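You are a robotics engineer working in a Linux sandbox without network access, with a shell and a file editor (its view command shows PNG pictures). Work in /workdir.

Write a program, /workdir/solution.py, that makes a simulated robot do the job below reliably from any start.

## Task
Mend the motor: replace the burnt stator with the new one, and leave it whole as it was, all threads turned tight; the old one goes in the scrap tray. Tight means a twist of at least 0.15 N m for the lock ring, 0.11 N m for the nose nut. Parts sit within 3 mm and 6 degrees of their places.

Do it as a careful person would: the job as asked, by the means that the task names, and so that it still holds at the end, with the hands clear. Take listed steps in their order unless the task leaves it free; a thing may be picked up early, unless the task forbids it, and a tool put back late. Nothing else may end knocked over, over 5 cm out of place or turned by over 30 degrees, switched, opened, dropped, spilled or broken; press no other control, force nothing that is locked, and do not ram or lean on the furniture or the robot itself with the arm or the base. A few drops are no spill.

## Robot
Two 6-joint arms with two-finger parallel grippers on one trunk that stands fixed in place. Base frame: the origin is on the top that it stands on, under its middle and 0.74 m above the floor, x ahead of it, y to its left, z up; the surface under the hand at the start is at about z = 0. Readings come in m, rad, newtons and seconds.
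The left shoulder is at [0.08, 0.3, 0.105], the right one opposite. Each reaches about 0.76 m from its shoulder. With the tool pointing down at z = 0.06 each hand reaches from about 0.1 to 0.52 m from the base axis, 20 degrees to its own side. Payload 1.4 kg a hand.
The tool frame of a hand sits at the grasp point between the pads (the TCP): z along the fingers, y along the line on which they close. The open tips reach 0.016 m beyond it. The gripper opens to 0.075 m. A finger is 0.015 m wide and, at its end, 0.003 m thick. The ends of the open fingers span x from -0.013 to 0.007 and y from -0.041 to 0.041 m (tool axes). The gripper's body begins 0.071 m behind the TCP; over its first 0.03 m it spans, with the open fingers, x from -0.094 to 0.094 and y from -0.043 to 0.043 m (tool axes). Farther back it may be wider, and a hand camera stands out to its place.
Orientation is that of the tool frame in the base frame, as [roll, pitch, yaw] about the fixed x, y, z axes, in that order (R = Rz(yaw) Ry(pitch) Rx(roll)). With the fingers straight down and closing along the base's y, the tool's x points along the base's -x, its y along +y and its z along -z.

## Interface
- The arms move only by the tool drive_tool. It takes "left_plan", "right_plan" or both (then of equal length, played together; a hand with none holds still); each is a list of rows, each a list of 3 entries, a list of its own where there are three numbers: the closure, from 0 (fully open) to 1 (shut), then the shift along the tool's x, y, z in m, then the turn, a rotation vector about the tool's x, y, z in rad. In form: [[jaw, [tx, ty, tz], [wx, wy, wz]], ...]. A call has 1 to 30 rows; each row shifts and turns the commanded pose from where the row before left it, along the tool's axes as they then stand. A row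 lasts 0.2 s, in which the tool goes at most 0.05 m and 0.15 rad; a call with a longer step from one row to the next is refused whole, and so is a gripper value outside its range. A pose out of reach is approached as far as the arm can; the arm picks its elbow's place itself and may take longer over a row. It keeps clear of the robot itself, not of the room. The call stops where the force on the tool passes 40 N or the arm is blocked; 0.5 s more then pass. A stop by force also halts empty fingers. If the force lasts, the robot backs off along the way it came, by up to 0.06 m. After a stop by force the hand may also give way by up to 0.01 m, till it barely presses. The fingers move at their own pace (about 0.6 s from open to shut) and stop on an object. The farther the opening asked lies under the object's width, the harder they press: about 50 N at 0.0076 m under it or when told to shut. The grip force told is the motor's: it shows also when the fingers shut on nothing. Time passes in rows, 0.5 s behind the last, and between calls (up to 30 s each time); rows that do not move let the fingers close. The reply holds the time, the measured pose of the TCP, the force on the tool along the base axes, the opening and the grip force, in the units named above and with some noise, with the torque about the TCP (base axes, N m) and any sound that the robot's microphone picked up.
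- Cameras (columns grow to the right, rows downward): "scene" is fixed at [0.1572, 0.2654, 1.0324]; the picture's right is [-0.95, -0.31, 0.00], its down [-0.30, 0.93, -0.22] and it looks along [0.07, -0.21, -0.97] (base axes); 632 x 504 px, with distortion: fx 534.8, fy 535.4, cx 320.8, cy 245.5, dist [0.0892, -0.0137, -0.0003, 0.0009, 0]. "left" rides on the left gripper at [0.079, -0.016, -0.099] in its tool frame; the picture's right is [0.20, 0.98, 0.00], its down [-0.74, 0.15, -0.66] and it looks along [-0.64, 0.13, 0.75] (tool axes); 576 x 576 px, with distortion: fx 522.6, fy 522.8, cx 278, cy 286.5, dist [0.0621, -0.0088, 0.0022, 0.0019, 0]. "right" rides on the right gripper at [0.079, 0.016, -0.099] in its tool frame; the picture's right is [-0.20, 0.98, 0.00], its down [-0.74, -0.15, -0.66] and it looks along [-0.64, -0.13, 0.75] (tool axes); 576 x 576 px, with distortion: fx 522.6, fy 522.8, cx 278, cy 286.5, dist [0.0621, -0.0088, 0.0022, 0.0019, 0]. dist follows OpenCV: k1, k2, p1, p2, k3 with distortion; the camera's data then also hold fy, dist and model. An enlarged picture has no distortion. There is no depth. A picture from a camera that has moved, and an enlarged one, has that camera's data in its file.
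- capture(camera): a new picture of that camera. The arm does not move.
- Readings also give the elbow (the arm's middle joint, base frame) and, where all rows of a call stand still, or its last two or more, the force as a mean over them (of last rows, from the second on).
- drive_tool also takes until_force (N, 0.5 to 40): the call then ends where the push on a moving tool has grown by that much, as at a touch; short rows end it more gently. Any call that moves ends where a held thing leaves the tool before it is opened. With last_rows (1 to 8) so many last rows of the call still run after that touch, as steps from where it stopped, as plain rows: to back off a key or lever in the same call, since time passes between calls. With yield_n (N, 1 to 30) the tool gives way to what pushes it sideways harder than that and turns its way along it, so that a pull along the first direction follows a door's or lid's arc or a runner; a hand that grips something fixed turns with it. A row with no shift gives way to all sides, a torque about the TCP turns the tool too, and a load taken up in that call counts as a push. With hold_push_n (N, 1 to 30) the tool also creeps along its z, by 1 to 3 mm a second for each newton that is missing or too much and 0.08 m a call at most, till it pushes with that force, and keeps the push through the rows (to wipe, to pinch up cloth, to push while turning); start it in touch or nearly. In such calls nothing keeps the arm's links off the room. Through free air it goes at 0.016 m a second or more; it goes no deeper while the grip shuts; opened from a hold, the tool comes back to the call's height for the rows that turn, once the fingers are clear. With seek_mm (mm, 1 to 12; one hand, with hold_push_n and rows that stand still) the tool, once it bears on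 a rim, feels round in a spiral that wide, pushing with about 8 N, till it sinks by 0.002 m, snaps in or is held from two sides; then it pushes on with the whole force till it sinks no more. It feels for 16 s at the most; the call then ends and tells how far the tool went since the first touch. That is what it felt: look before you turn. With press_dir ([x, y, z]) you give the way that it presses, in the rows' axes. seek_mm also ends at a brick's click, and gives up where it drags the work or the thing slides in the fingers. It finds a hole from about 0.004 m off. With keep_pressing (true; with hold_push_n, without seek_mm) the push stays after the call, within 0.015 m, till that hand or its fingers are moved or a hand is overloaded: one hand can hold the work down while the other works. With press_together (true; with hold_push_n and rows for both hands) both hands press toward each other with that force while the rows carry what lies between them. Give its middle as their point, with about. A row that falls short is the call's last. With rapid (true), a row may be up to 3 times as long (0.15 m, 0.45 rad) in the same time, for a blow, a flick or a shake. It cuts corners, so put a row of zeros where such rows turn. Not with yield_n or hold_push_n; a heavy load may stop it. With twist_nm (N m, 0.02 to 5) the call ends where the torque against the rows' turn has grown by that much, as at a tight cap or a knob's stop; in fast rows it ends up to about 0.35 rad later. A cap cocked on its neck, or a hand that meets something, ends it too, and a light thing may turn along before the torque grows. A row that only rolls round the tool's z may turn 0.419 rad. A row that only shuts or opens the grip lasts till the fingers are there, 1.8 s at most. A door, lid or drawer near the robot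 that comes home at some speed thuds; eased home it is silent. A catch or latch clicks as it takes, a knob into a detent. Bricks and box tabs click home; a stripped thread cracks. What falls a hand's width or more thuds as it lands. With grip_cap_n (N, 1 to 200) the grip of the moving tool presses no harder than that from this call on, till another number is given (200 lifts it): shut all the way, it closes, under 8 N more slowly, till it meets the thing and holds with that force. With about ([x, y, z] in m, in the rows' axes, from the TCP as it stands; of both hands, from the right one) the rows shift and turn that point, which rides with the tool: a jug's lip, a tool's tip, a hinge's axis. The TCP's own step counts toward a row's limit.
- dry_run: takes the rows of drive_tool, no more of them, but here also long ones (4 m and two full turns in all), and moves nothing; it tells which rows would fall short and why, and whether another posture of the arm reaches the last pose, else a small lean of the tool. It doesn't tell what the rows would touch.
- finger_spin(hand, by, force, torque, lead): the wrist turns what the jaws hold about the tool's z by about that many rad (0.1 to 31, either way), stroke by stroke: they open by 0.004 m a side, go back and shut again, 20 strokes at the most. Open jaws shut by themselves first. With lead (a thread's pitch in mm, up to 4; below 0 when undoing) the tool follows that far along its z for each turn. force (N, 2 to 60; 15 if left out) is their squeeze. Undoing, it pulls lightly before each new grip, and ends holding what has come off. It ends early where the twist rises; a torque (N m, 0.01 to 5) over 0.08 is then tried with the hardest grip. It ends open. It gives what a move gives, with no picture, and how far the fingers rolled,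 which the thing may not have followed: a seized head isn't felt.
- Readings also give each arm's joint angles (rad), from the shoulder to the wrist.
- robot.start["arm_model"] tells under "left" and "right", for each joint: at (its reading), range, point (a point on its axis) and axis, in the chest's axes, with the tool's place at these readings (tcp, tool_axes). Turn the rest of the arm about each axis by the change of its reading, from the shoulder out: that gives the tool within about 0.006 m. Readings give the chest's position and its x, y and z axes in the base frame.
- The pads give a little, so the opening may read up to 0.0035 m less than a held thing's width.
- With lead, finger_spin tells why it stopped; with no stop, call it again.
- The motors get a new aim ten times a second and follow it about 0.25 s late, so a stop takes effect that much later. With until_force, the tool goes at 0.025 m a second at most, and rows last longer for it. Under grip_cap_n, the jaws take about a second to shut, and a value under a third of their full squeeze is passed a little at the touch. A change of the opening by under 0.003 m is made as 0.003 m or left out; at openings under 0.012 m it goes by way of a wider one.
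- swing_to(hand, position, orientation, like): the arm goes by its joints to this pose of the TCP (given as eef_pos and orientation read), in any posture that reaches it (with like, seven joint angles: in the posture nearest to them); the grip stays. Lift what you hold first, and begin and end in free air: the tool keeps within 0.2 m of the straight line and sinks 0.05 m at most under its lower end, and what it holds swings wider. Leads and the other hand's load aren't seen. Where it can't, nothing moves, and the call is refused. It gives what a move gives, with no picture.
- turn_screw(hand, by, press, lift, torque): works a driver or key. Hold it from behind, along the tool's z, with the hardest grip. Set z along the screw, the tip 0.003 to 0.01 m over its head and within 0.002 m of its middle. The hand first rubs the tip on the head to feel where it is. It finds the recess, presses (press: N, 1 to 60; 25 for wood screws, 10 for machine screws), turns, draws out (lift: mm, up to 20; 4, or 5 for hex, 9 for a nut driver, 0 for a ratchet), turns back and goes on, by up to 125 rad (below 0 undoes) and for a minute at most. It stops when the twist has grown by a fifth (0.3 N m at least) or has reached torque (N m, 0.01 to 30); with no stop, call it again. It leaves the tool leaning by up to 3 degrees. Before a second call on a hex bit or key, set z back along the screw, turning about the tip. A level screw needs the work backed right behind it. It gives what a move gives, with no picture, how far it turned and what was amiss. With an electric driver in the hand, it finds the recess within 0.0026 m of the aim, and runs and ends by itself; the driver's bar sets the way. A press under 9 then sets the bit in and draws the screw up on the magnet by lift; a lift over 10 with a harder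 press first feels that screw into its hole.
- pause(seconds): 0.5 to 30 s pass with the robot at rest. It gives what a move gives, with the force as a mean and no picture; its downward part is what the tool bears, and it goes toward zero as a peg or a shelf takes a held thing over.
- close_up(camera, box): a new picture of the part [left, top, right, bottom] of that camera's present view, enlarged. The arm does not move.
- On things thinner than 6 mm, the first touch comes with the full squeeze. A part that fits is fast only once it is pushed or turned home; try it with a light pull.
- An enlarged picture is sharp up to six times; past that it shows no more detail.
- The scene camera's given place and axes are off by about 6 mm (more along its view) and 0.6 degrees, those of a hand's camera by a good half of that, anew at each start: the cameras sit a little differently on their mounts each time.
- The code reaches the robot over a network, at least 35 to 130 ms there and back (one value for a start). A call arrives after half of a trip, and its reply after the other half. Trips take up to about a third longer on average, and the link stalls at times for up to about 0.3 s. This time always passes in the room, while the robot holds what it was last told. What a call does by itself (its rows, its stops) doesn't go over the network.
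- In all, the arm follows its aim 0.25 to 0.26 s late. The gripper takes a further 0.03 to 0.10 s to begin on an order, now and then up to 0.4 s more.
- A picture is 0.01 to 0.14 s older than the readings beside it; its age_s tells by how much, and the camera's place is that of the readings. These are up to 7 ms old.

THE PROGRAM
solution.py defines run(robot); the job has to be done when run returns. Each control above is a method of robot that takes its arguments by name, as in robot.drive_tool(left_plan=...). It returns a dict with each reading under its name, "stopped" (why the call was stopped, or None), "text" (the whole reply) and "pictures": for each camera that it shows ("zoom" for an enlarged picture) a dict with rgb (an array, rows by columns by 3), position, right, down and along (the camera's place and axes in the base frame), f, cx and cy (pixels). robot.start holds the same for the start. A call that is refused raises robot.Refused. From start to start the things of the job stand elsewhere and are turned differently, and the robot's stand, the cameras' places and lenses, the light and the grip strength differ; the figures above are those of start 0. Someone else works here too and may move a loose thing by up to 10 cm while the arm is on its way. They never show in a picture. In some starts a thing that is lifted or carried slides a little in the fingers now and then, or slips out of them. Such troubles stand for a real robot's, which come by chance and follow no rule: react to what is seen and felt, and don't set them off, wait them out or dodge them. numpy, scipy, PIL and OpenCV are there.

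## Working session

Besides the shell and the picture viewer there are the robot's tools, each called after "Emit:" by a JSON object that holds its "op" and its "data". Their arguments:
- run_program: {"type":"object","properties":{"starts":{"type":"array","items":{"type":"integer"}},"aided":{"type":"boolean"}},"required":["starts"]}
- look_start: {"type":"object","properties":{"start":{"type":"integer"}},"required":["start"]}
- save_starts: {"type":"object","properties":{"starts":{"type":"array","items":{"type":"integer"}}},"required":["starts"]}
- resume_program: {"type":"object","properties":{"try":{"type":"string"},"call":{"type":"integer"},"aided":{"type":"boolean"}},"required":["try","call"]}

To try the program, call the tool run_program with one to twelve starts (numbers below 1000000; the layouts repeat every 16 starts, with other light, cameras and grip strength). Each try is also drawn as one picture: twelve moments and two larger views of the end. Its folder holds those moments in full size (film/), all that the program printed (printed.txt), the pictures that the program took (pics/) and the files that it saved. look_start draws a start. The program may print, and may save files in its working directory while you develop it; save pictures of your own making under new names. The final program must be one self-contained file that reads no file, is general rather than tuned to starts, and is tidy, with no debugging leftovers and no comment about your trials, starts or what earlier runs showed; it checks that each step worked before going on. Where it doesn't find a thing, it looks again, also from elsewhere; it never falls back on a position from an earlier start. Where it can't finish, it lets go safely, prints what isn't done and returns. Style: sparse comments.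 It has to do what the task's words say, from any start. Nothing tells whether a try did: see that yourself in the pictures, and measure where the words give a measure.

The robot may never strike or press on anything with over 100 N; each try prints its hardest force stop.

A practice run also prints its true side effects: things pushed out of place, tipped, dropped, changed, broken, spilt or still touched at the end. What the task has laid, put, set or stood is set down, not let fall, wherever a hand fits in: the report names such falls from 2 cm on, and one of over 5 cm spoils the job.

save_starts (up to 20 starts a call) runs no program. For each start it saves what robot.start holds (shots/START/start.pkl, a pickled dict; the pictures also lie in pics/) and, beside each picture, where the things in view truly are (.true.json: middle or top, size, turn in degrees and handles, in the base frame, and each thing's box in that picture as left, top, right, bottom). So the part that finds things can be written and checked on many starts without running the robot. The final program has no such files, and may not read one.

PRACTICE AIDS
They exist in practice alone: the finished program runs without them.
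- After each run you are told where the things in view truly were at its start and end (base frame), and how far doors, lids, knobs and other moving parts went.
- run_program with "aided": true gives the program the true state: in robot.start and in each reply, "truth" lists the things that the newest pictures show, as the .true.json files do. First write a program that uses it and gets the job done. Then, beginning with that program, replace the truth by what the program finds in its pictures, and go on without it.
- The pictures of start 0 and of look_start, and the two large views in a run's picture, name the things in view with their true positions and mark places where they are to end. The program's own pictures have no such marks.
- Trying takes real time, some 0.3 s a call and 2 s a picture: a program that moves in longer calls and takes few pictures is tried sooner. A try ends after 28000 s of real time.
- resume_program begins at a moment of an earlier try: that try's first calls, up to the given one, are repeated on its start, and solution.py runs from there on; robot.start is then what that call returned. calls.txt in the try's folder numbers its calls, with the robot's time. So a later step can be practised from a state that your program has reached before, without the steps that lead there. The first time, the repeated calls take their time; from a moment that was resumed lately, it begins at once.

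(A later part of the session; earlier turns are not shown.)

```bash
cd /workdir && sed -n 1,340p src/40_job.py
```

```text
# ---------------------------------------------------------------- what stands on the table

LEANS = np.arange(-6, 9) * 0.075
ROLLS = np.arange(-10, 11) * 0.195
FIRM, HARD = 35, 200
TRAY_FLOOR = 4 * MM


def is_upright(pose):
    return pose[2, 2] > np.cos(0.1)


def opening(kind):
    return min(OPEN, 2 * kind.radius + 20 * MM)


class Bench:
    """What is known of the things on the table."""
    MAP = cells(0.32) + [0.22, 0.32, 0]

    def __init__(self, hand):
        self.hand = hand
        self.stack = {kind: kind.seat for kind in (NUT, WASHER, PROPELLER, BELL, SPACER, RING, OLD)}
        self.places = {}
        self.tray = self.leaflet = None
        self.blades = 0.0
        self.bare = np.zeros(self.MAP.shape[:2], bool)

    @property
    def axis(self):
        return self.hand.motor[:2, 3]

    def things(self, but):
        stacked = {kind: flat(self.axis, self.blades, z) for kind, z in {BASE: 0, **self.stack}.items()}
        return [(kind, pose) for kind, pose in {**self.places, **stacked}.items() if kind is not but]

    def solids(self, but=None):
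        """Upright prisms: pose, half sides, corner radius and height."""
        motor = self.hand.motor
        solids = [(motor, PLATE[:2], 0, PLATE[2]), (motor, 0, 4 * MM, SHAFT_TIP)]
        for kind, pose in self.things(but):
            centre = middle(kind, pose)
            outline = ((0.113, 0), 14 * MM) if kind is PROPELLER else (0, kind.radius)
            solids.append((flat(centre, bearing(pose[:2, 0])), *outline, 2 * centre[2] - lowest(kind, pose)))
        return solids

    def in_tray(self, points):
        """How far the points lie inside the tray's rim."""
        return -beyond(apply(inverse(self.tray), points), TRAY.half, TRAY.radius)

    def off_leaflet(self, points):
        """How far the points lie before or beside the leaflet's sloping face."""
        if self.leaflet is None:
            return np.ones(1)
        x, y, z = apply(inverse(self.leaflet), points).T
        return np.maximum(abs(x) - 0.215, 0.342 * z - 0.94 * (y + LEAFLET.half[1]))

    def clearance(self, points, but=None, floor=-1.0):
        """The least distance from the points to anything that rises above floor."""
        z = points[:, 2]
        gaps = [np.maximum(beyond(apply(inverse(pose), points), half, radius), z - top)
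                for pose, half, radius, top in self.solids(but) if top > floor + 4 * MM]
        if self.tray is not None:
            gaps.append(np.maximum(abs(self.in_tray(points) - 3 * MM) - 4 * MM, z - 25 * MM))
        return min(np.min(gaps, initial=1.0), self.off_leaflet(points).min())

    def rests(self, kind, spot, eye):
        """Where a part that shows at this spot of the table may rest: on the mat, in the tray or on the motor."""
        seen, solids = spot[:3, 3] + UP * kind.patch.level, self.solids(kind)
        for floor in sorted({0.0, TRAY_FLOOR} | {top for *_, top in solids if top < SHAFT_TIP}):
            point = seen + (eye - seen) * floor / (eye - seen)[2]
            under = [top for pose, half, radius, top in solids if beyond(apply(inverse(pose), point), half, radius) < 0]
            in_tray = self.tray is not None and self.in_tray(point) > 0
            if max(under + [TRAY_FLOOR * in_tray]) == floor:
                yield frame([*point[:2], floor], spot[:3, :3])

    def sight(self, kind, view, near, reach):
        """The pose of a loose part, or of the tray, within reach of a place in this view; None if it is not there."""
        if kind is TRAY:
            return next(iter(TRAY.find([view], near, reach, HALF_TURN)), None)
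        for other, pose in self.things(kind):
            view.hidden |= covered(view, other.section, pose)
        edges = Edges(view)
        for spot in kind.patch.find([view], near, reach, HALF_TURN if kind is PROPELLER else (0.0,), count=3):
            match, pose = max((edges.lying(kind, rest) for rest in self.rests(kind, spot, view.pose[:3, 3])),
                              key=first, default=(0, None))
            if match > 0.33 and colour_share(view, kind, pose) > 0.15:
                return self.along_blades([view], pose) if kind is PROPELLER else pose
        return None

    @staticmethod
    def along_blades(views, pose, swing=6):
        """The propeller's pose with its x axis turned onto the blades."""
        yaws = bearing(pose[:2, 0]) + np.arange(-swing, swing + 0.1) * DEG
        found = PROPELLER.patch.find(views, pose[:2, 3], CELL / 4, yaws, pose[2, 3])
        return found[0] if found else pose

    def hide_shaft(self, view, kind, foot):
        """Mask the stretch of the shaft that stands out of a part."""
        top = foot + kind.height
        for radius, end in ((4.2 * MM, SHAFT_TIP), (7.6 * MM, SLEEVE_TOP)):
            if top < end:
                view.hidden |= covered(view, [(radius, top + MM), (radius, end)], self.hand.motor)
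        return view

    def level_on_shaft(self, kind, view):
        """The height of the part's foot if this view shows it on the shaft, else None."""
        self.hide_shaft(view, kind, kind.seat + 2 * MM)
        rises = UP * np.arange(-2 * MM, SHAFT_TIP + MM - kind.seat, MM / 3)[:, None]
        match, pose = Edges(view).fit(kind, [flat(self.axis, 0, kind.seat)], rises, [0.2 * MM, 0.2 * MM, MM] + [0.005] * 3)
        return pose[2, 3] if match > 0.25 and colour_share(view, kind, pose) > 0.15 else None

    def free_spots(self, kind, rolls, now):
        """Places and hand yaws for laying a part on bare mat, those near the motor and the present roll first."""
        room = ndimage.distance_transform_edt(np.pad(self.bare, 1))[1:-1, 1:-1] * CELL
        outline = np.linspace(-0.115, 0.115, 17) if kind is PROPELLER else np.zeros(1)
        spots = [(self.hand.chain.base + r * heading(az), az + roll, abs(roll - now))
                 for r in np.arange(0.2, 0.38, 0.02) for az in np.arange(-0.9, 1.3, 0.07) for roll in rolls]
        for xy, yaw, _ in sorted(spots, key=lambda spot: norm(spot[0] - self.axis) + 0.04 * spot[2]):
            points = np.r_[xy, 0] + np.r_[heading(yaw), 0] * outline[:, None]
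            index = np.clip(np.round((points - self.MAP[0, 0])[:, :2] / CELL), 0, len(room) - 1).astype(int)
            if room[tuple(index.T)].min() > kind.radius + 30 * MM and self.clearance(points, kind) > kind.radius + 35 * MM:
                yield xy, yaw


# ---------------------------------------------------------------- the job

NEAR_SWEEP = [(0.19, az, 0.19, 0, 0.2) for az in (0.8, 0.4, 0, -0.4, -0.8, -1.15)]
FAR_SWEEP = [(0.25, az, 0.24, 0, 0.5) for az in (-1.1, -0.7, -0.3, 0.1, 0.5, 0.9)]
INNER_SWEEP = [(0.19, az, 0.15, roll, 0) for az, roll in ((0.4, 1.5), (0.4, -1.5), (-0.4, -1.5), (-1.1, -1.5))]


class Job:
    def __init__(self, robot):
        self.robot, self.hand = robot, Hand(robot)
        self.bench = Bench(self.hand)
        self.scene_shift = np.zeros(3)
        self.yaws = {}
        self.todo = [('take off', kind) for kind in self.bench.stack]
        self.todo += [('put on', kind) for kind in (NEW, RING, SPACER, BELL, PROPELLER, WASHER, NUT)]

    def mend(self):
        while self.todo:
            verb, kind = self.todo[0]
            self.persist(self.take_off if verb == 'take off' else self.put_on, kind)
            self.todo.pop(0)

    def persist(self, step, kind):
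        for attempt in range(9):
            try:
                if attempt:
                    self.recover(kind)
                return step(kind)
            except Mishap as mishap:
                reason = str(mishap)
        raise Trouble(reason)

    def recover(self, kind):
        """Find out where the part is after a mishap."""
        hand, bench = self.hand, self.bench
        if hand.held and kind not in bench.stack:
            return
        here = hand.pose[:2, 3]
        hand.open(opening(kind))
        if kind in bench.stack or norm(here - bench.axis) < 0.05:
            if self.inspect(kind):
                return
        self.search(kind, bench.places[kind][:2, 3] if kind in bench.places else here)

    def retire(self):
        """Put down what is held and take the hand clear."""
        hand = self.hand
        kind = hand.held
        try:
            if kind and kind not in self.bench.stack:
                self.park(kind)
        except (Mishap, Trouble):
            pass
        hand.open(OPEN)
        hand.travel(hand_down(hand.chain.base + [0.26, 0], 0.15, 0))

    # -- looking round

    def scene(self):
        view = View(self.robot.capture(camera='scene')['pictures']['scene'])
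        view.pose = shifted(view.given, self.scene_shift)
        return view

    def sweep(self, lookouts):
        hand = self.hand
        for r, az, z, roll, lean in lookouts:
            pose = self.choose([hand_down(hand.chain.base + r * heading(az), z, az + roll, lean)], OPEN, spare=0.0)
            if pose is not None:
                hand.travel(pose)
                yield hand.look()

    def watch(self, xy, rolls):
        """A view from above a place, or None if the arm cannot get there."""
        hand, az = self.hand, self.hand.azimuth(xy)
        poses = (backed(grip_pose(xy - short * heading(az + roll), 0, az + roll, lean), z)
                 for z, short in ((0.124, 0.025), (0.09, 0.01)) for roll in rolls for lean in (0, 0.15, 0.3, 0.45, -0.2))
        pose = self.choose(poses, hand.width, spare=0.04)
        if pose is None:
            return None
        hand.travel(pose)
        return hand.look()

    def survey(self):
        hand, bench = self.hand, self.bench
        scene, views, seated = self.scene(), [], False
        for lookouts in (NEAR_SWEEP, FAR_SWEEP, INNER_SWEEP):
            views += self.sweep(lookouts)
            seated = seated or hand.learn_seat(views)
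            close = seated and (self.find_motor([scene]) or self.find_motor(views))
            if close:
                break
        else:
            raise Trouble('the fingertips or the motor cannot be made out')
        for view in views + close:
            view.pose = hand.camera(view, hand.state)
        yaw = hand.state[hand.MOTOR][2]
        for plate in PLATE_PATCH.find([scene], bench.axis, 0.03, [yaw]):
            self.scene_shift = hand.motor[:3, 3] - plate[:3, 3]
            scene.pose = shifted(scene.given, self.scene_shift)
        views += close + [scene]
        bench.blades = bearing(bench.along_blades(views[:-1], flat(bench.axis, yaw, PROPELLER.seat), 90)[:2, 0])
        bench.bare = cv2.blur(laid_flat(views, is_mat, bench.MAP)[0], (3, 3)) > 0.25
        bench.leaflet = next(iter(LEAFLET.find(views, (0.48, 0), 0.25, np.arange(-200, -40, 4) * DEG)), None)
        bench.tray = next(iter(TRAY.find(views, (0.25, 0.05), 0.3, HALF_TURN)), None)
        spots = self.spots(NEW, views)
        self.search(NEW, spots[0] if spots else None)

    def find_motor(self, views):
        """Close views of the motor's plate that agree with each other; none if it is not found."""
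        hand = self.hand
        for plate in PLATE_PATCH.find(views, hand.chain.base + 0.33 * heading(-0.4), 0.25, HALF_TURN, count=2):
            before, close = (hand.state.copy(), hand.cov), []
            for roll in (0, -0.9, 0.9, 0):
                view = self.watch(plate[:2, 3], [roll])
                if view and not close:
                    guess = plate_near(view, plate)
                    hand.state[hand.MOTOR] = *guess[:2, 3], bearing(guess[:2, 0])
                if view and hand.learn_plate(view, rough=True):
                    close, plate = close + [view], hand.motor
            if len(close) > 1:
                return close
            hand.state, hand.cov = before
        return []

    def spots(self, kind, views):
        """Places within the arm's reach where the views show the colour and size of a thing."""
        patch, base = TRAY if kind is TRAY else kind.patch, self.hand.chain.base
        yaws = HALF_TURN[::3] if kind in (TRAY, PROPELLER) else (0.0,)
        found = (pose[:3, 3] for pose in patch.find(views, base + [0.15, -0.1], 0.45, yaws, count=6))
        return [at[:2] for at in found if 0.09 < norm(at[:2] - base) < 0.55 and self.bench.off_leaflet(at) > 0][:3]

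    def guesses(self, kind, near):
        if near is not None:
            yield near
        yield from self.spots(kind, [self.scene()])
        for view in self.sweep(NEAR_SWEEP + FAR_SWEEP + INNER_SWEEP):
            yield from self.spots(kind, [view])
        yield from self.spots(kind, [self.scene()])

    def search(self, kind, near):
        """Look for a loose part or the tray until it is seen from above."""
        bench = self.bench
        bench.places.pop(kind, None)
        for rolls in ((0, 0.8, -0.8, 1.5, -1.5), (1.5, 0.8, -0.8), (-1.5, -0.8, 0.8)):
            tried = []
            for guess in self.guesses(kind, near):
                if all(norm(guess - xy) > 15 * MM for xy in tried):
                    tried.append(guess)
                    view = self.watch(guess, rolls)
                    pose = view and bench.sight(kind, view, guess, 0.12)
                    if pose is not None and kind is TRAY:
                        bench.tray = pose
                        return
                    if pose is not None:
                        bench.places[kind] = pose
                        return
        raise Trouble('the %s cannot be found' % ('scrap tray' if kind is TRAY else kind.name))

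    def choose(self, poses, width, but=None, floor=-1.0, spare=0.1):
        """The first of the tool poses that is clear of everything and within reach; tight fits come last."""
        hand, points, tight = self.hand, hand_points(width), []
        for pose in poses:
            at = apply(pose, points)
            room = min(self.bench.clearance(at, but, floor), at[points[:, 2] < -0.06, 2].min())
            if 2 * MM < room <= 12 * MM:
                tight.append((-room, pose))
            elif room > 12 * MM and hand.margin(pose) > spare and hand.can_reach(pose):
                return pose
        tight = (pose for _, pose in sorted(tight, key=first))
        return next((pose for pose in tight if hand.margin(pose) > spare and hand.can_reach(pose)), None)

    # -- on the table

    def fetch(self, kind):
        """Pick a part up so that it can go on the shaft; one that lies badly is first stood on a better spot."""
        for _ in range(4):
            leans = {lean: cost for cost, _, lean in reversed(self.shaft_grips(kind))}
            if is_upright(self.bench.places[kind]) and self.pick(kind, leans):
                return
            self.pick_anyhow(kind)
            self.park(kind)
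        raise Trouble('the %s cannot be stood upright' % kind.name)

    def pick_anyhow(self, kind):
        if not self.pick(kind, {lean: abs(lean) for lean in np.arange(-8, 9) * 0.075}):
            raise Trouble('the %s lies out of reach' % kind.name)

    def pick(self, kind, leans):
        """Take a loose part with one of the leans, which come with their costs. False if no grip is possible."""
        hand, bench = self.hand, self.bench
        pose = bench.places[kind]
        az = hand.azimuth(pose[:2, 3])
        on_side = abs(pose[2, 2]) < 0.6

        def aim(pose, yaw, lean):
            if on_side or kind is PROPELLER:
                yaw += wrap(bearing(pose[:2, 2 if on_side else 0]) - yaw, np.pi)
            return grip_pose(middle(kind, pose)[:2], lowest(kind, pose) + (kind.tips if kind is BELL else 0.8 * MM), yaw, lean)

        def hold(pose, tool):
            hold = inverse(tool) @ pose
            flip = frame(UP * kind.height, DOWN)
            return hold @ flip if kind.two_way and hold[2, 2] > 0 else hold

        options = []
        for yaw in az + (np.array([-np.pi / 2, np.pi / 2]) if on_side or kind is PROPELLER else ROLLS):
            for lean, cost in leans.items():
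                tool = aim(pose, yaw, lean)
                cost = hold(pose, tool)[2, 2] if on_side else cost + 0.1 * abs(wrap(hand_yaw(tool) - self.yaws.get(kind, az)))
                options.append((cost, tool))
        if hand.width < opening(kind) - 3 * MM or hand.width > opening(kind) + 3 * MM:
            hand.open(opening(kind))
        tool = self.choose((tool for _, tool in sorted(options, key=first)), opening(kind), kind, lowest(kind, pose))
```

```bash
cd /workdir && sed -n 341,660p src/40_job.py
```

```text
        if tool is None:
            return False
        yaw, lean = hand_yaw(tool), -hand.stance(tool)[5]
        for rise, go in ((0.045, hand.travel), (0.012, hand.move)):
            go(backed(tool, rise))
            view = hand.look()
            seen = bench.sight(kind, view, middle(kind, pose)[:2], 0.02)
            if seen is None or abs(abs(seen[2, 2]) - abs(pose[2, 2])) > 0.4:
                raise Mishap('the %s is not where it was' % kind.name)
            if rise < 0.02:
                match, sharp = Edges(hand.zoom(view, kind, seen)).sharpen(kind, seen, [2 * MM] * 3 + [0.01] * 3)
                seen = sharp if match > 0.3 else seen
            pose = bench.places[kind] = seen
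            tool = aim(pose, yaw, lean)
        hand.come_down(tool, (6 * MM, 2.5 * MM, 0))
        hand.shut(kind, hand.pose @ hold(pose, hand.pose), FIRM)
        del bench.places[kind]
        hand.shift(UP * 12 * MM, step=0.01)
        return True

    def rest_pose(self, xy, floor, yaw, lean):
        """Tool pose at which the held part, or else a fingertip, just touches the floor at xy."""
        hand = self.hand
        tool = hand_down((0, 0), 0, yaw, lean)
        low = min(lowest(hand.held, tool @ hand.hold), apply(tool, FINGER[:, 0])[:, 2].min() + 0.5 * MM)
        return shifted(tool, np.r_[xy - middle(hand.held, tool @ hand.hold)[:2], floor - low])

    def park(self, kind):
        """Stand the held part on bare mat. If it cannot be righted yet, lay it so that the next grip can."""
        hand = self.hand
        lean, roll = hand.lean, hand.stance(hand.pose)[3]
        if abs(lean) > 1.25:
            lean -= np.sign(lean) * np.pi / 2
        rolls = (-1.5, 1.5) if abs(hand.lean) > 0.65 else ROLLS[::2]
        spots = self.bench.free_spots(kind, rolls, roll)
        tool = self.choose((self.rest_pose(xy, 0, yaw, np.clip(lean, -0.65, 0.65)) for xy, yaw in spots), opening(kind))
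        if tool is None:
            raise Trouble('there is no room for the ' + kind.name)
        self.set_down(kind, tool, opening(kind))

    def scrap(self, kind):
        hand, bench = self.hand, self.bench
        self.search(TRAY, None if bench.tray is None else bench.tray[:2, 3])
        xy, width = bench.tray[:2, 3], 2 * kind.radius + 12 * MM
        options = sorted((abs(tip) + 0.1 * abs(roll), roll, tip) for roll in ROLLS for tip in (0, 0.15, 0.3, -0.15, -0.3))
        lean = wrap(hand.lean, np.pi / 2)
        tool = self.choose((self.rest_pose(xy, TRAY_FLOOR, hand.azimuth(xy) + roll, lean + tip) for _, roll, tip in options), width)
        if tool is None:
            raise Trouble('the scrap tray is out of reach')
        hand.travel(backed(tool, 0.05))
        tray = bench.sight(TRAY, hand.look(), xy, 0.03)
        if tray is None or norm(tray[:2, 3] - xy) > 12 * MM:
            raise Mishap('the scrap tray is not where it was')
        self.set_down(kind, tool, width)
        if bench.in_tray(middle(kind, bench.places[kind])) < 15 * MM:
            raise Mishap('the %s is not in the tray' % kind.name)

    def set_down(self, kind, tool, width):
        """Lower the held part until it bears, let go and see that it stands there."""
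        hand, bench = self.hand, self.bench
        hand.travel(shifted(tool, UP * 12 * MM))
        for step in np.array([14, 4, 4, 4]) * MM:
            if hand.shift(UP * -step, step=0.005) > 2 * MM - step:
                break
        pose = hand.pose @ hand.hold
        if hand.pose[2, 3] - tool[2, 3] > 10 * MM:
            bench.bare[norm(bench.MAP - pose[:3, 3], 2) < 0.05] = False
            raise Mishap('something lies in the way')
        hand.drive([hand.read])
        hand.open(width)
        bench.places[kind], self.yaws[kind] = pose, hand_yaw(tool)
        hand.move(backed(hand.pose, kind.height + 0.02))
        seen = bench.sight(kind, hand.look(), middle(kind, pose)[:2], 0.02)
        if seen is None:
            raise Mishap('the %s did not stay where it was put' % kind.name)
        bench.places[kind] = seen

    # -- on the shaft

    def within_reach(self, kind, z, rolls, lean):
        axis = self.bench.axis
        return all(self.hand.margin(grip_pose(axis, z + kind.tips, self.hand.azimuth(axis) + roll, lean)) > 0.06 for roll in rolls)

    def stroke(self, kind, lean):
        """How far the hand can turn a threaded part to either side."""
        z = kind.seat + kind.turns * PITCH + 5 * MM
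        return next((half for half in np.arange(1.95, 0.5, -0.15) if self.within_reach(kind, z, np.array([1, -1, 0, 0.5]) * half, lean)), 0)

    def shaft_grips(self, kind, leans=LEANS):
        """Cost, roll and lean of the grips with which a part can go up and down the shaft, the cheapest first."""
        blades = wrap(self.bench.blades - self.hand.azimuth(self.bench.axis), np.pi)
        rolls = (blades, blades - np.sign(blades) * np.pi) if kind is PROPELLER else (0, 1.5, -1.5)
        grips = []
        for lean in leans:
            roll = next((roll for roll in rolls if self.within_reach(kind, SHAFT_TIP + 12 * MM, [roll], lean)), None)
            half = self.stroke(kind, lean) if kind.turns and roll is not None else 2
            if roll is not None and half:
                grips.append((abs(lean) + 0.05 * abs(roll) + 2 - half, roll, lean))
        return sorted(grips)

    def inspect(self, kind, grip=None):
        """Look at the part on the shaft from just above, with open fingers. False if it is not there."""
        hand, bench = self.hand, self.bench
        if grip is None:
            grips = self.shaft_grips(kind)
            if not grips:
                raise Trouble('the motor is out of reach')
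            grip = grips[0][1:]
        if abs(hand.width - opening(kind)) > 3 * MM:
            hand.open(opening(kind))
        for rise in (8 * MM, 20 * MM):
            hand.travel(grip_pose(bench.axis, kind.seat + kind.height + rise, hand.azimuth(bench.axis) + grip[0], grip[1]))
            view = hand.look()
            hand.learn_plate(view)
            level = bench.level_on_shaft(kind, view)
            if level is not None:
                bench.places.pop(kind, None)
                bench.stack[kind] = kind.seat if level < kind.seat + 2 * MM else level
                return True
        bench.stack.pop(kind, None)
        return False

    def grasp(self, kind, force, roll=None):
        """Close on a part on the shaft, from just above it or after a stroke."""
        hand, bench = self.hand, self.bench
        az, z = hand.azimuth(bench.axis), bench.stack[kind]
        now, lean = wrap(hand_yaw(hand.pose) - az), LEANS[abs(LEANS + hand.stance(hand.pose)[5]).argmin()]
        if roll is None:
            roll = now
        else:
            rolls = np.linspace(now, roll, int(abs(roll - now) / 0.27) + 2)
            hand.move(*(grip_pose(bench.axis, z + kind.tips + 4 * MM, az + a, lean) for a in rolls), swing=0.3, rest=1, rapid=True)
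            hand.learn_plate(hand.look())
        hand.come_down(grip_pose(bench.axis, z + kind.tips, az + roll, lean), (6 * MM, 2.5 * MM, 0) if roll == now else (0,))
        hand.shut(kind, flat(bench.axis, az + roll, z), force)

    def twirl(self, roll, bias, **options):
        """Turn the held part along its thread to this roll, bearing up or down by bias. True if it came tight."""
        hand, axis = self.hand, self.bench.axis
        az, foot = hand.azimuth(axis), hand.foot
        now = wrap(hand_yaw(hand.pose) - az)
        rolls = np.linspace(now, roll, int(abs(roll - now) / 0.14) + 2)[1:]
        poses = (hand.carry_pose(axis, foot + bias + (a - now) / (2 * np.pi) * PITCH, az + a) for a in rolls)
        tight = hand.drive([hand.as_read(pose) for pose in poses], **options)
        kind = hand.held
        level = self.bench.stack[kind] + (wrap(hand_yaw(hand.pose) - az) - now) / (2 * np.pi) * PITCH
        self.bench.stack[kind] = np.clip(level, kind.seat, kind.seat + kind.turns * PITCH)
        return tight

    def comes_away(self, foot):
        """Pull lightly at the held part: whether it rises clear of the height that its thread would keep it at."""
        hand = self.hand
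        hand.shift(UP * (foot + 12 * MM - hand.foot - (hand.aim - hand.read)[2, 3]), step=0.006)
        if hand.foot > foot + 4 * MM:
            return True
        hand.drive([hand.read])
        return False

    def take_off(self, kind):
        hand, bench = self.hand, self.bench
        if kind in bench.stack:
            if not self.inspect(kind):
                raise Mishap('the %s is not on the shaft' % kind.name)
            if kind.turns:
                self.unscrew(kind)
            else:
                self.grasp(kind, FIRM)
            del bench.stack[kind]
            yaw = hand_yaw(hand.pose)
            hand.move(*(hand.carry_pose(bench.axis, z, yaw) for z in np.linspace(hand.foot, SHAFT_TIP + 12 * MM, 4)[1:]), step=0.015)
        elif not hand.held:
            if kind is OLD and bench.tray is not None and bench.in_tray(middle(kind, bench.places[kind])) > 15 * MM:
                return
            self.pick_anyhow(kind)
        if kind is OLD:
            self.scrap(kind)
        else:
            self.park(kind)

    def unscrew(self, kind):
        hand = self.hand
        half = self.stroke(kind, -hand.stance(hand.pose)[5])
        for _ in range(int(kind.turns * np.pi / half) + 5):
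            self.grasp(kind, HARD, -half)
            foot = hand.foot + half / np.pi * PITCH
            self.twirl(half, 2 * MM)
            if self.comes_away(foot):
                return
            hand.open(opening(kind))
        raise Trouble('the %s does not come off' % kind.name)

    def put_on(self, kind):
        hand, bench = self.hand, self.bench
        start = kind.seat + kind.turns * PITCH
        if kind not in bench.stack:
            if not hand.held:
                self.fetch(kind)
            self.offer(kind)
        elif bench.stack[kind] > start + 2 * MM:
            self.grasp(kind, FIRM)
            self.press(start)
        if kind.turns:
            self.screw_on(kind)
        elif hand.held:
            hand.drive([hand.read])
        grip = wrap(hand_yaw(hand.pose) - hand.azimuth(bench.axis)), -hand.stance(hand.pose)[5]
        hand.open(opening(kind))
        if not self.inspect(kind, grip) or bench.stack[kind] != kind.seat:
            raise Mishap('the %s is not home' % kind.name)

    def measure(self):
        """See where the shaft is and how the part sits in the fingers."""
        hand, kind = self.hand, self.hand.held
        view = hand.look()
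        hand.learn_plate(view)
        tool, foot = hand.pose, hand.foot
        pose, axes, edges = tool @ hand.hold, tool[:3, :3], Edges(self.bench.hide_shaft(view, kind, foot))
        # The fingers hide the shiny nut's width, and with it its distance: it is taken to slide only along them.
        free = kind is not NUT
        slides = lattice(axes[:, 0] * (1 if free else 0.1), axes[:, 2], 7 * MM, 0.7 * MM)
        spread = [2 * MM if free else 0.2 * MM, MM, 2 * MM, 0.01, 0.03, 0.01]
        pinch = frame(UP * min(kind.height / 2, kind.tips + 6 * MM))
        pivoted = [nudged(pose @ pinch, np.r_[0, 0, 0, axes[:, 1] * a]) @ inverse(pinch) for a in np.arange(-1.5, 1.6, 0.12)]
        same, other = (edges.fit(kind, poses, slides, spread, axes)
                       for poses in ([shifted(pose, axes[:, 1] * y) for y in (-MM, 0, MM)], pivoted))
        pose = other[1] if other[0] > 1.25 * same[0] else same[1]
        edges = Edges(self.bench.hide_shaft(hand.zoom(view, kind, pose), kind, foot))
        match, pose = edges.sharpen(kind, pose, spread, axes, depth=5 * free)
        if match > 0.3:
            hand.hold = inverse(tool) @ pose

    def offer(self, kind):
        """Slide the held part down the shaft, to its seat or to the start of its thread."""
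        hand, bench = self.hand, self.bench
        grips = self.shaft_grips(kind, [hand.lean]) if abs(hand.lean) < 0.7 else []
        if not grips:
            self.park(kind)
            raise Mishap('the %s needs another grip' % kind.name)
        roll = grips[0][1]
        if kind.turns:
            rolls = np.arange(self.stroke(kind, hand.lean), 0, -0.15)
            roll = next((a for a in rolls if self.within_reach(kind, SHAFT_TIP + 10 * MM, [a], hand.lean)), roll)
        yaw = hand.azimuth(bench.axis) + roll
        if kind is PROPELLER:
            yaw -= wrap(bearing((hand.pose @ hand.hold)[:2, 0]) - hand_yaw(hand.pose), np.pi)
        lean = hand.lean
        hand.travel(hand.carry_pose(bench.axis, SHAFT_TIP + 10 * MM, yaw))
        self.measure()
        if abs(hand.lean - lean) > 0.1:
            raise Mishap('the %s has turned in the fingers' % kind.name)
        if kind.mouth < SHAFT_TIP:
            hand.come_down(hand.carry_pose(bench.axis, SHAFT_TIP, yaw), [3 * MM])
            hand.move(hand.carry_pose(bench.axis, kind.mouth + 10 * MM, yaw), step=0.012)
            self.measure()
        hand.come_down(hand.carry_pose(bench.axis, kind.mouth, yaw), (6 * MM, 3.5 * MM, 1.5 * MM))
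        start = kind.seat + kind.turns * PITCH
        self.press(start)
        self.measure()
        if hand.foot > start + 3 * MM or norm((hand.pose @ hand.hold)[:2, 3] - bench.axis) > 3 * MM:
            raise Mishap('the %s is not on the shaft' % kind.name)
        bench.stack[kind] = start

    def press(self, z):
        """Ease the held part down the shaft to height z; where it catches, feel round for the way in."""
        hand, radii = self.hand, [2.5 * MM, 4 * MM, 5.5 * MM]
        while hand.foot > z + MM:
            before = hand.foot
            step = np.clip(before - z + 5 * MM, 8 * MM, 11 * MM)
            hand.shift(UP * ((hand.read - hand.aim)[2, 3] - step), step=0.006)
            if hand.foot > max(before - 3 * MM, z + MM):
                if not radii:
                    raise Mishap('the %s does not go down the shaft' % hand.held.name)
                ring = circle(10)[np.r_[:10, 0]] * radii.pop(0)
                hand.drive([shifted(hand.aim, d) for d in ring] + [hand.aim], step=0.003)
                if hand.foot < z + 2.5 * MM:
                    return

    def screw_on(self, kind):
        hand, bench = self.hand, self.bench
        half, fresh = self.stroke(kind, -hand.stance(hand.pose)[5]), hand.held
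        if not half:
            raise Mishap('the hand cannot turn here')
        for _ in range(int(kind.turns * np.pi / half) + 5):
            if not hand.held:
                self.grasp(kind, FIRM, half)
            tight = self.twirl(-half, -4 * MM if fresh else -2 * MM, twist_nm=kind.twist + 0.04)
            if fresh and self.comes_away(hand.foot):
                del bench.stack[kind]
                raise Mishap('the thread of the %s did not catch' % kind.name)
            fresh = False
            hand.drive([hand.read])
            hand.open(opening(kind))
            if tight and self.tighten(kind):
                return
        raise Trouble('the %s does not come tight' % kind.name)

    def tighten(self, kind):
        """Wind the part up against its seat to about twice the twist asked for. False if it turns freely."""
        hand, axis = self.hand, self.bench.axis
        self.grasp(kind, HARD, 0.4)
        yaw, foot = hand_yaw(hand.pose), hand.foot
        for angle in np.arange(0.025, 0.6, 0.025):
            hand.drive([hand.as_read(hand.carry_pose(axis, foot, yaw - angle))], rest=2)
            if hand.twist > 2 * kind.twist + 0.02:
                return True
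        hand.open(opening(kind))
        return False


def run(robot):
    job = Job(robot)
    try:
        job.survey()
        job.mend()
    except (Mishap, Trouble, robot.Refused) as trouble:
        print('Stopped: %s. Not done: %s.' % (trouble, ', '.join('%s the %s' % (verb, kind.name) for verb, kind in job.todo)))
    try:
        job.retire()
    except (Mishap, robot.Refused) as trouble:
        print('The hand is not drawn back: %s.' % trouble)
```

```bash
cd /workdir && cat src/dev_tail.py && cat m1.py && cat mk.py && cat sy.sh && cat ed.py
```

```text
import pickle as _pk, time as _tm, io as _io, base64 as _b64, zlib as _zl, sys as _sys
np.set_printoptions(linewidth=220, suppress=True, precision=1)
_LOG = []
_TXT = []
_CK = {}
_VIEWS = []
_P = []
_J = []
_RESUME = None
_KINDS = ('NUT', 'WASHER', 'PROPELLER', 'BELL', 'SPACER', 'RING', 'OLD', 'NEW', 'TRAY', 'BASE')
_DEPTH = [0]


def say(*a):
    _TXT.append('#%d t%d ' % ((_P[0].n, _P[0].clock) if _P else (0, 0)) + ' ' * _DEPTH[0] + ' '.join(('%.2f' % x) if isinstance(x, float) else str(x) for x in a))


class _Pick(_pk.Pickler):
    def persistent_id(s, o):
        if isinstance(o, _Proxy): return 'robot'
        if isinstance(o, (Kind, Patch)): return next(k for k in _KINDS if globals()[k] is o)
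        if isinstance(o, type) and o.__module__ == _Proxy.__module__ and globals().get(o.__name__) is o: return o.__name__


class _Unpick(_pk.Unpickler):
    def persistent_load(s, k):
        return _P[0] if k == 'robot' else globals()[k]


def _dump(obj):
    b = _io.BytesIO(); _Pick(b, 4).dump(obj); return _zl.compress(b.getvalue())


def checkpoint(tag, obj):
    _CK[tag] = (_P[0].n, _dump((_P[0].n, _P[0].truth, obj)))


def truth(name):
    t = _P[0].truth.get('long propeller' if name == 'propeller' else name)
    return t and '{%s z%s yaw %s tilt %s n%d}' % (t['centre'][:2], t['foot_top_z'][0], t['yaw'], t['tilt'], t['n'])


class _Proxy:
    def __init__(s, robot):
        s._r = robot; s.start = robot.start; s.Refused = robot.Refused; s.n = 0; s.truth = {}; s.clock = 0
        s._keep('start', {}, robot.start)

    def _keep(s, name, kw, r):
        s.clock = r.get('clock', s.clock)
        for t in r.get('truth', []):
            if 'centre' in t: s.truth[t['name']] = dict(t, n=s.n)
        _LOG.append((s.n, name, kw, {k: (v if k != 'pictures' else {c: {a: b for a, b in p.items() if a != 'rgb'} for c, p in v.items()}) for k, v in r.items()}))

    def __getattr__(s, name):
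        f = getattr(s._r, name)

        def g(**kw):
            r = f(**kw); s.n += 1; s._keep(name, kw, r)
            extra = [l for l in r['text'].split('\n') if l and not l.startswith(('left_', 'right_', 'chest', 'clock', 'left joints', 'truth', 'stops so far', 'every row'))]
            if name not in ('capture', 'close_up') and (r.get('stopped') or extra):
                say('!!', name, str(extra)[:230])
            return r
        return g


def _short(x):
    if isinstance(x, Kind): return x.name.split()[-1]
    if isinstance(x, np.ndarray) and x.shape == (4, 4): return 'T%s tilt %.0f yaw %.0f' % (x[:3, 3] * 1e3, np.degrees(np.arccos(min(1, abs(x[2, 2])))), bearing(x[:2, 0]) / DEG)
    if isinstance(x, np.ndarray) and x.shape == (2,): return str(x * 1e3)
    if isinstance(x, (bool, np.bool_)) or x is None: return str(x)
    if isinstance(x, (float, int, np.floating)): return '%.4g' % x
    if isinstance(x, tuple) and len(x) < 4: return '(' + ' '.join(_short(v) for v in x) + ')'
    return '.'


def _state():
    h = _J[0].hand; s = h.stance(h.pose)
    t = '| tcp%s r%.2f l%.2f w%.1f' % (np.r_[s[:2] - h.motor[:2, 3], s[2]] * 1e3, s[3], -s[5], h.width * 1e3)
    if h.held: t += ' foot%s hold%s %.1f' % (((h.pose @ h.hold)[:3, 3] - h.motor[:3, 3]) * 1e3, h.hold[:3, 3] * 1e3, h.lean / DEG)
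    return t + ' tw%.2f' % h.twist


def _trace(cls, name, enter=False, state=True, real=False):
    f = getattr(cls, name)

    def g(self, *a, **kw):
        head = name + '(' + ' '.join(_short(x) for x in a) + ')'
        if enter: say(head); _DEPTH[0] += 1
        try:
            r = f(self, *a, **kw)
        except (Mishap, Trouble) as e:
            if not getattr(e, 'told', 0): say('** %s in %s: %s' % (type(e).__name__, head, str(e)[:150]), _state()); e.told = 1
            raise
        finally:
            if enter: _DEPTH[0] -= 1
        if not enter: say(head, '->', _short(r), _state() if state else '', (truth(a[0].name) or '') if real and isinstance(a[0], Kind) else '')
        return r
    setattr(cls, name, g)


for _n in 'survey take_off put_on recover search fetch pick park scrap offer unscrew screw_on retire'.split(): _trace(Job, _n, True)
for _n in 'twirl comes_away measure press tighten set_down'.split(): _trace(Job, _n)
_trace(Hand, 'shut'); _trace(Hand, 'learn_seat', state=False)
_trace(Bench, 'sight', state=False, real=True); _trace(Bench, 'level_on_shaft', state=False, real=True); _trace(Edges, 'sharpen', state=False)
_look, _learn, _persist, _scene = Hand.look, Hand.learn_plate, Job.persist, Job.scene


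def _keepview(h, v, tag):
    v.rec = dict(n=_P[0].n, tag=tag, name=_J[0].todo[0][1].name if _J[0].todo else None, gain=v.gain, f=v.f, c=v.c, k=v.k, pose=v.pose, given=v.given, q=h.q, play=h.swivel - h.q[0], tool=h.pose, motor=h.motor, width=h.width, hold=h.hold if h.held else None, truth=dict(_P[0].truth))
    _VIEWS.append(v.rec); return v


def _learn2(h, v, *a):
    before = h.pose; ok = _learn(h, v, *a); d = gap(h.pose, before)
    v.rec.update(pose=v.pose, tool=h.pose, motor=h.motor)
    if not ok or a or norm(d[:3]) > 1.2 * MM: say('plate', ok, d * ([1e3] * 3 + [57.3] * 3), h.state[h.MOTOR] * [1e3, 1e3, 57.3])
    return ok


def _persist2(job, step, kind):
    checkpoint(job.todo[0][0].split()[1] + '_' + kind.name.split()[-1], job)
    return _persist(job, step, kind)


Hand.look = lambda h, box=None: _keepview(h, _look(h, box), _sys._getframe(1).f_code.co_name if not box else 'zoom_' + _sys._getframe(2).f_code.co_name)
_zoom = Hand.zoom


def _zoom2(h, view, kind, pose):
    v = _zoom(h, view, kind, pose); v.rec['part'] = pose; return v


Hand.zoom = _zoom2
Job.scene = lambda job: _keepview(job.hand, _scene(job), 'scene')
Hand.learn_plate, Job.persist = _learn2, _persist2
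_init = Job.__init__
Job.__init__ = lambda job, robot: (_J.append(job), _init(job, robot))[1]
_run = run


def run(robot):
    p = _Proxy(robot); _P.append(p); t = _tm.time(); c = _tm.process_time()
    try:
        if _RESUME:
            p.n, p.truth, job = _Unpick(_io.BytesIO(_zl.decompress(_b64.b64decode(_RESUME)))).load()
            _J.append(job)
            if 'resume' in globals(): resume(p, job)
            else: job.mend(); job.retire()
        else:
            _run(p)
    except Exception:
        import traceback; say(traceback.format_exc()); print(traceback.format_exc()[-600:])
    finally:
        say('real', round(_tm.time() - t), 'cpu', round(_tm.process_time() - c), 'calls', p.n)
        if _J: checkpoint('end', _J[0])
        _pk.dump(_LOG, open('log.pkl', 'wb')); _pk.dump(_CK, open('ck.pkl', 'wb')); open('say.txt', 'w').write('\n'.join(_TXT) + '\n')
        _pk.dump(_VIEWS, open('views.pkl', 'wb'))
# offline replay of measure() on recorded pairs
from rp import *
class H: pass
for r in sys.argv[1:]:
    V=views(r);prev={}
    for a,b in zip(V,V[1:]):
        if a['tag']!='measure': continue
        kind=K[a['name']];h=H();h.held=kind;h.pose=a['tool'];h.motor=a['motor'];h.hold=a['hold']
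        if a['n']-prev.get(kind,(-99,))[0]<45: h.hold=prev[kind][1]
        h.foot=(h.pose@h.hold)[2,3];h.look=lambda:as_view(g,a);h.learn_plate=lambda v:0;h.zoom=lambda *x:as_view(g,b)
        j=Job.__new__(Job);j.hand=h;j.bench=Bench(h);h0=h.hold;ms=[]
        sh=Edges.sharpen
        def spy(s,*x,**k):
            o=sh(s,*x,**k);ms.append((o[0],(inverse(h.pose)@x[1])[:3,3]*1e3));return o
        Edges.sharpen=spy;j.measure();Edges.sharpen=sh;prev[kind]=(a['n'],h.hold)
        ln=lambda T:np.degrees(np.arctan2(-T[0,2],-T[2,2]))
        print(r[9:],a['n'],kind.name[-6:],h0[:3,3]*1e3,'%.1f'%ln(h0),'rough',ms[0][1],'->',h.hold[:3,3]*1e3,'%.1f m%.2f'%(ln(h.hold),ms[0][0]),'foot',((h.pose@h.hold)[:3,3]-h.motor[:3,3])*1e3)
# usage: mk.py "files" [run tag]
import sys,pickle,base64,ast
src=''.join(open('/workdir/src/'+f+'.py').read() for f in sys.argv[1].split())+open('/workdir/src/dev_tail.py').read()
if len(sys.argv)>2:
    n,b=pickle.load(open('/workdir/runs/%s/ck.pkl'%sys.argv[2],'rb'))[sys.argv[3]]
    src=src.replace('_RESUME = None','_RESUME = %r'%base64.b64encode(b).decode());print('resume at call',n)
ast.parse(src);open('/workdir/solution.py','w').write(src)
#!/bin/bash
# sy.sh run from to
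grep -v 'twirl\|comes_away(.*False\|learn_seat\|dry_run' runs/$1/say.txt | awk -v a=${2:-0} -v b=${3:-9999} '{n=substr($1,2)+0; if(n>=a&&n<=b)print}' | sed 's/ tilt 0//g;s/ -> None |/ |/;s/  */ /g' | cut -c1-${W:-190}
def sub(p,*pairs):
    p='/workdir/src/'+p+'.py';s=open(p).read()
    for a,b in zip(pairs[::2],pairs[1::2]):
        if isinstance(a,tuple):
            i=s.index(a[0]);j=s.index(a[1],i) if a[1] else len(s);s=s[:i]+b+s[j:]
        else:
            assert s.count(a)==1,(s.count(a),a);s=s.replace(a,b)
    open(p,'w').write(s)
```

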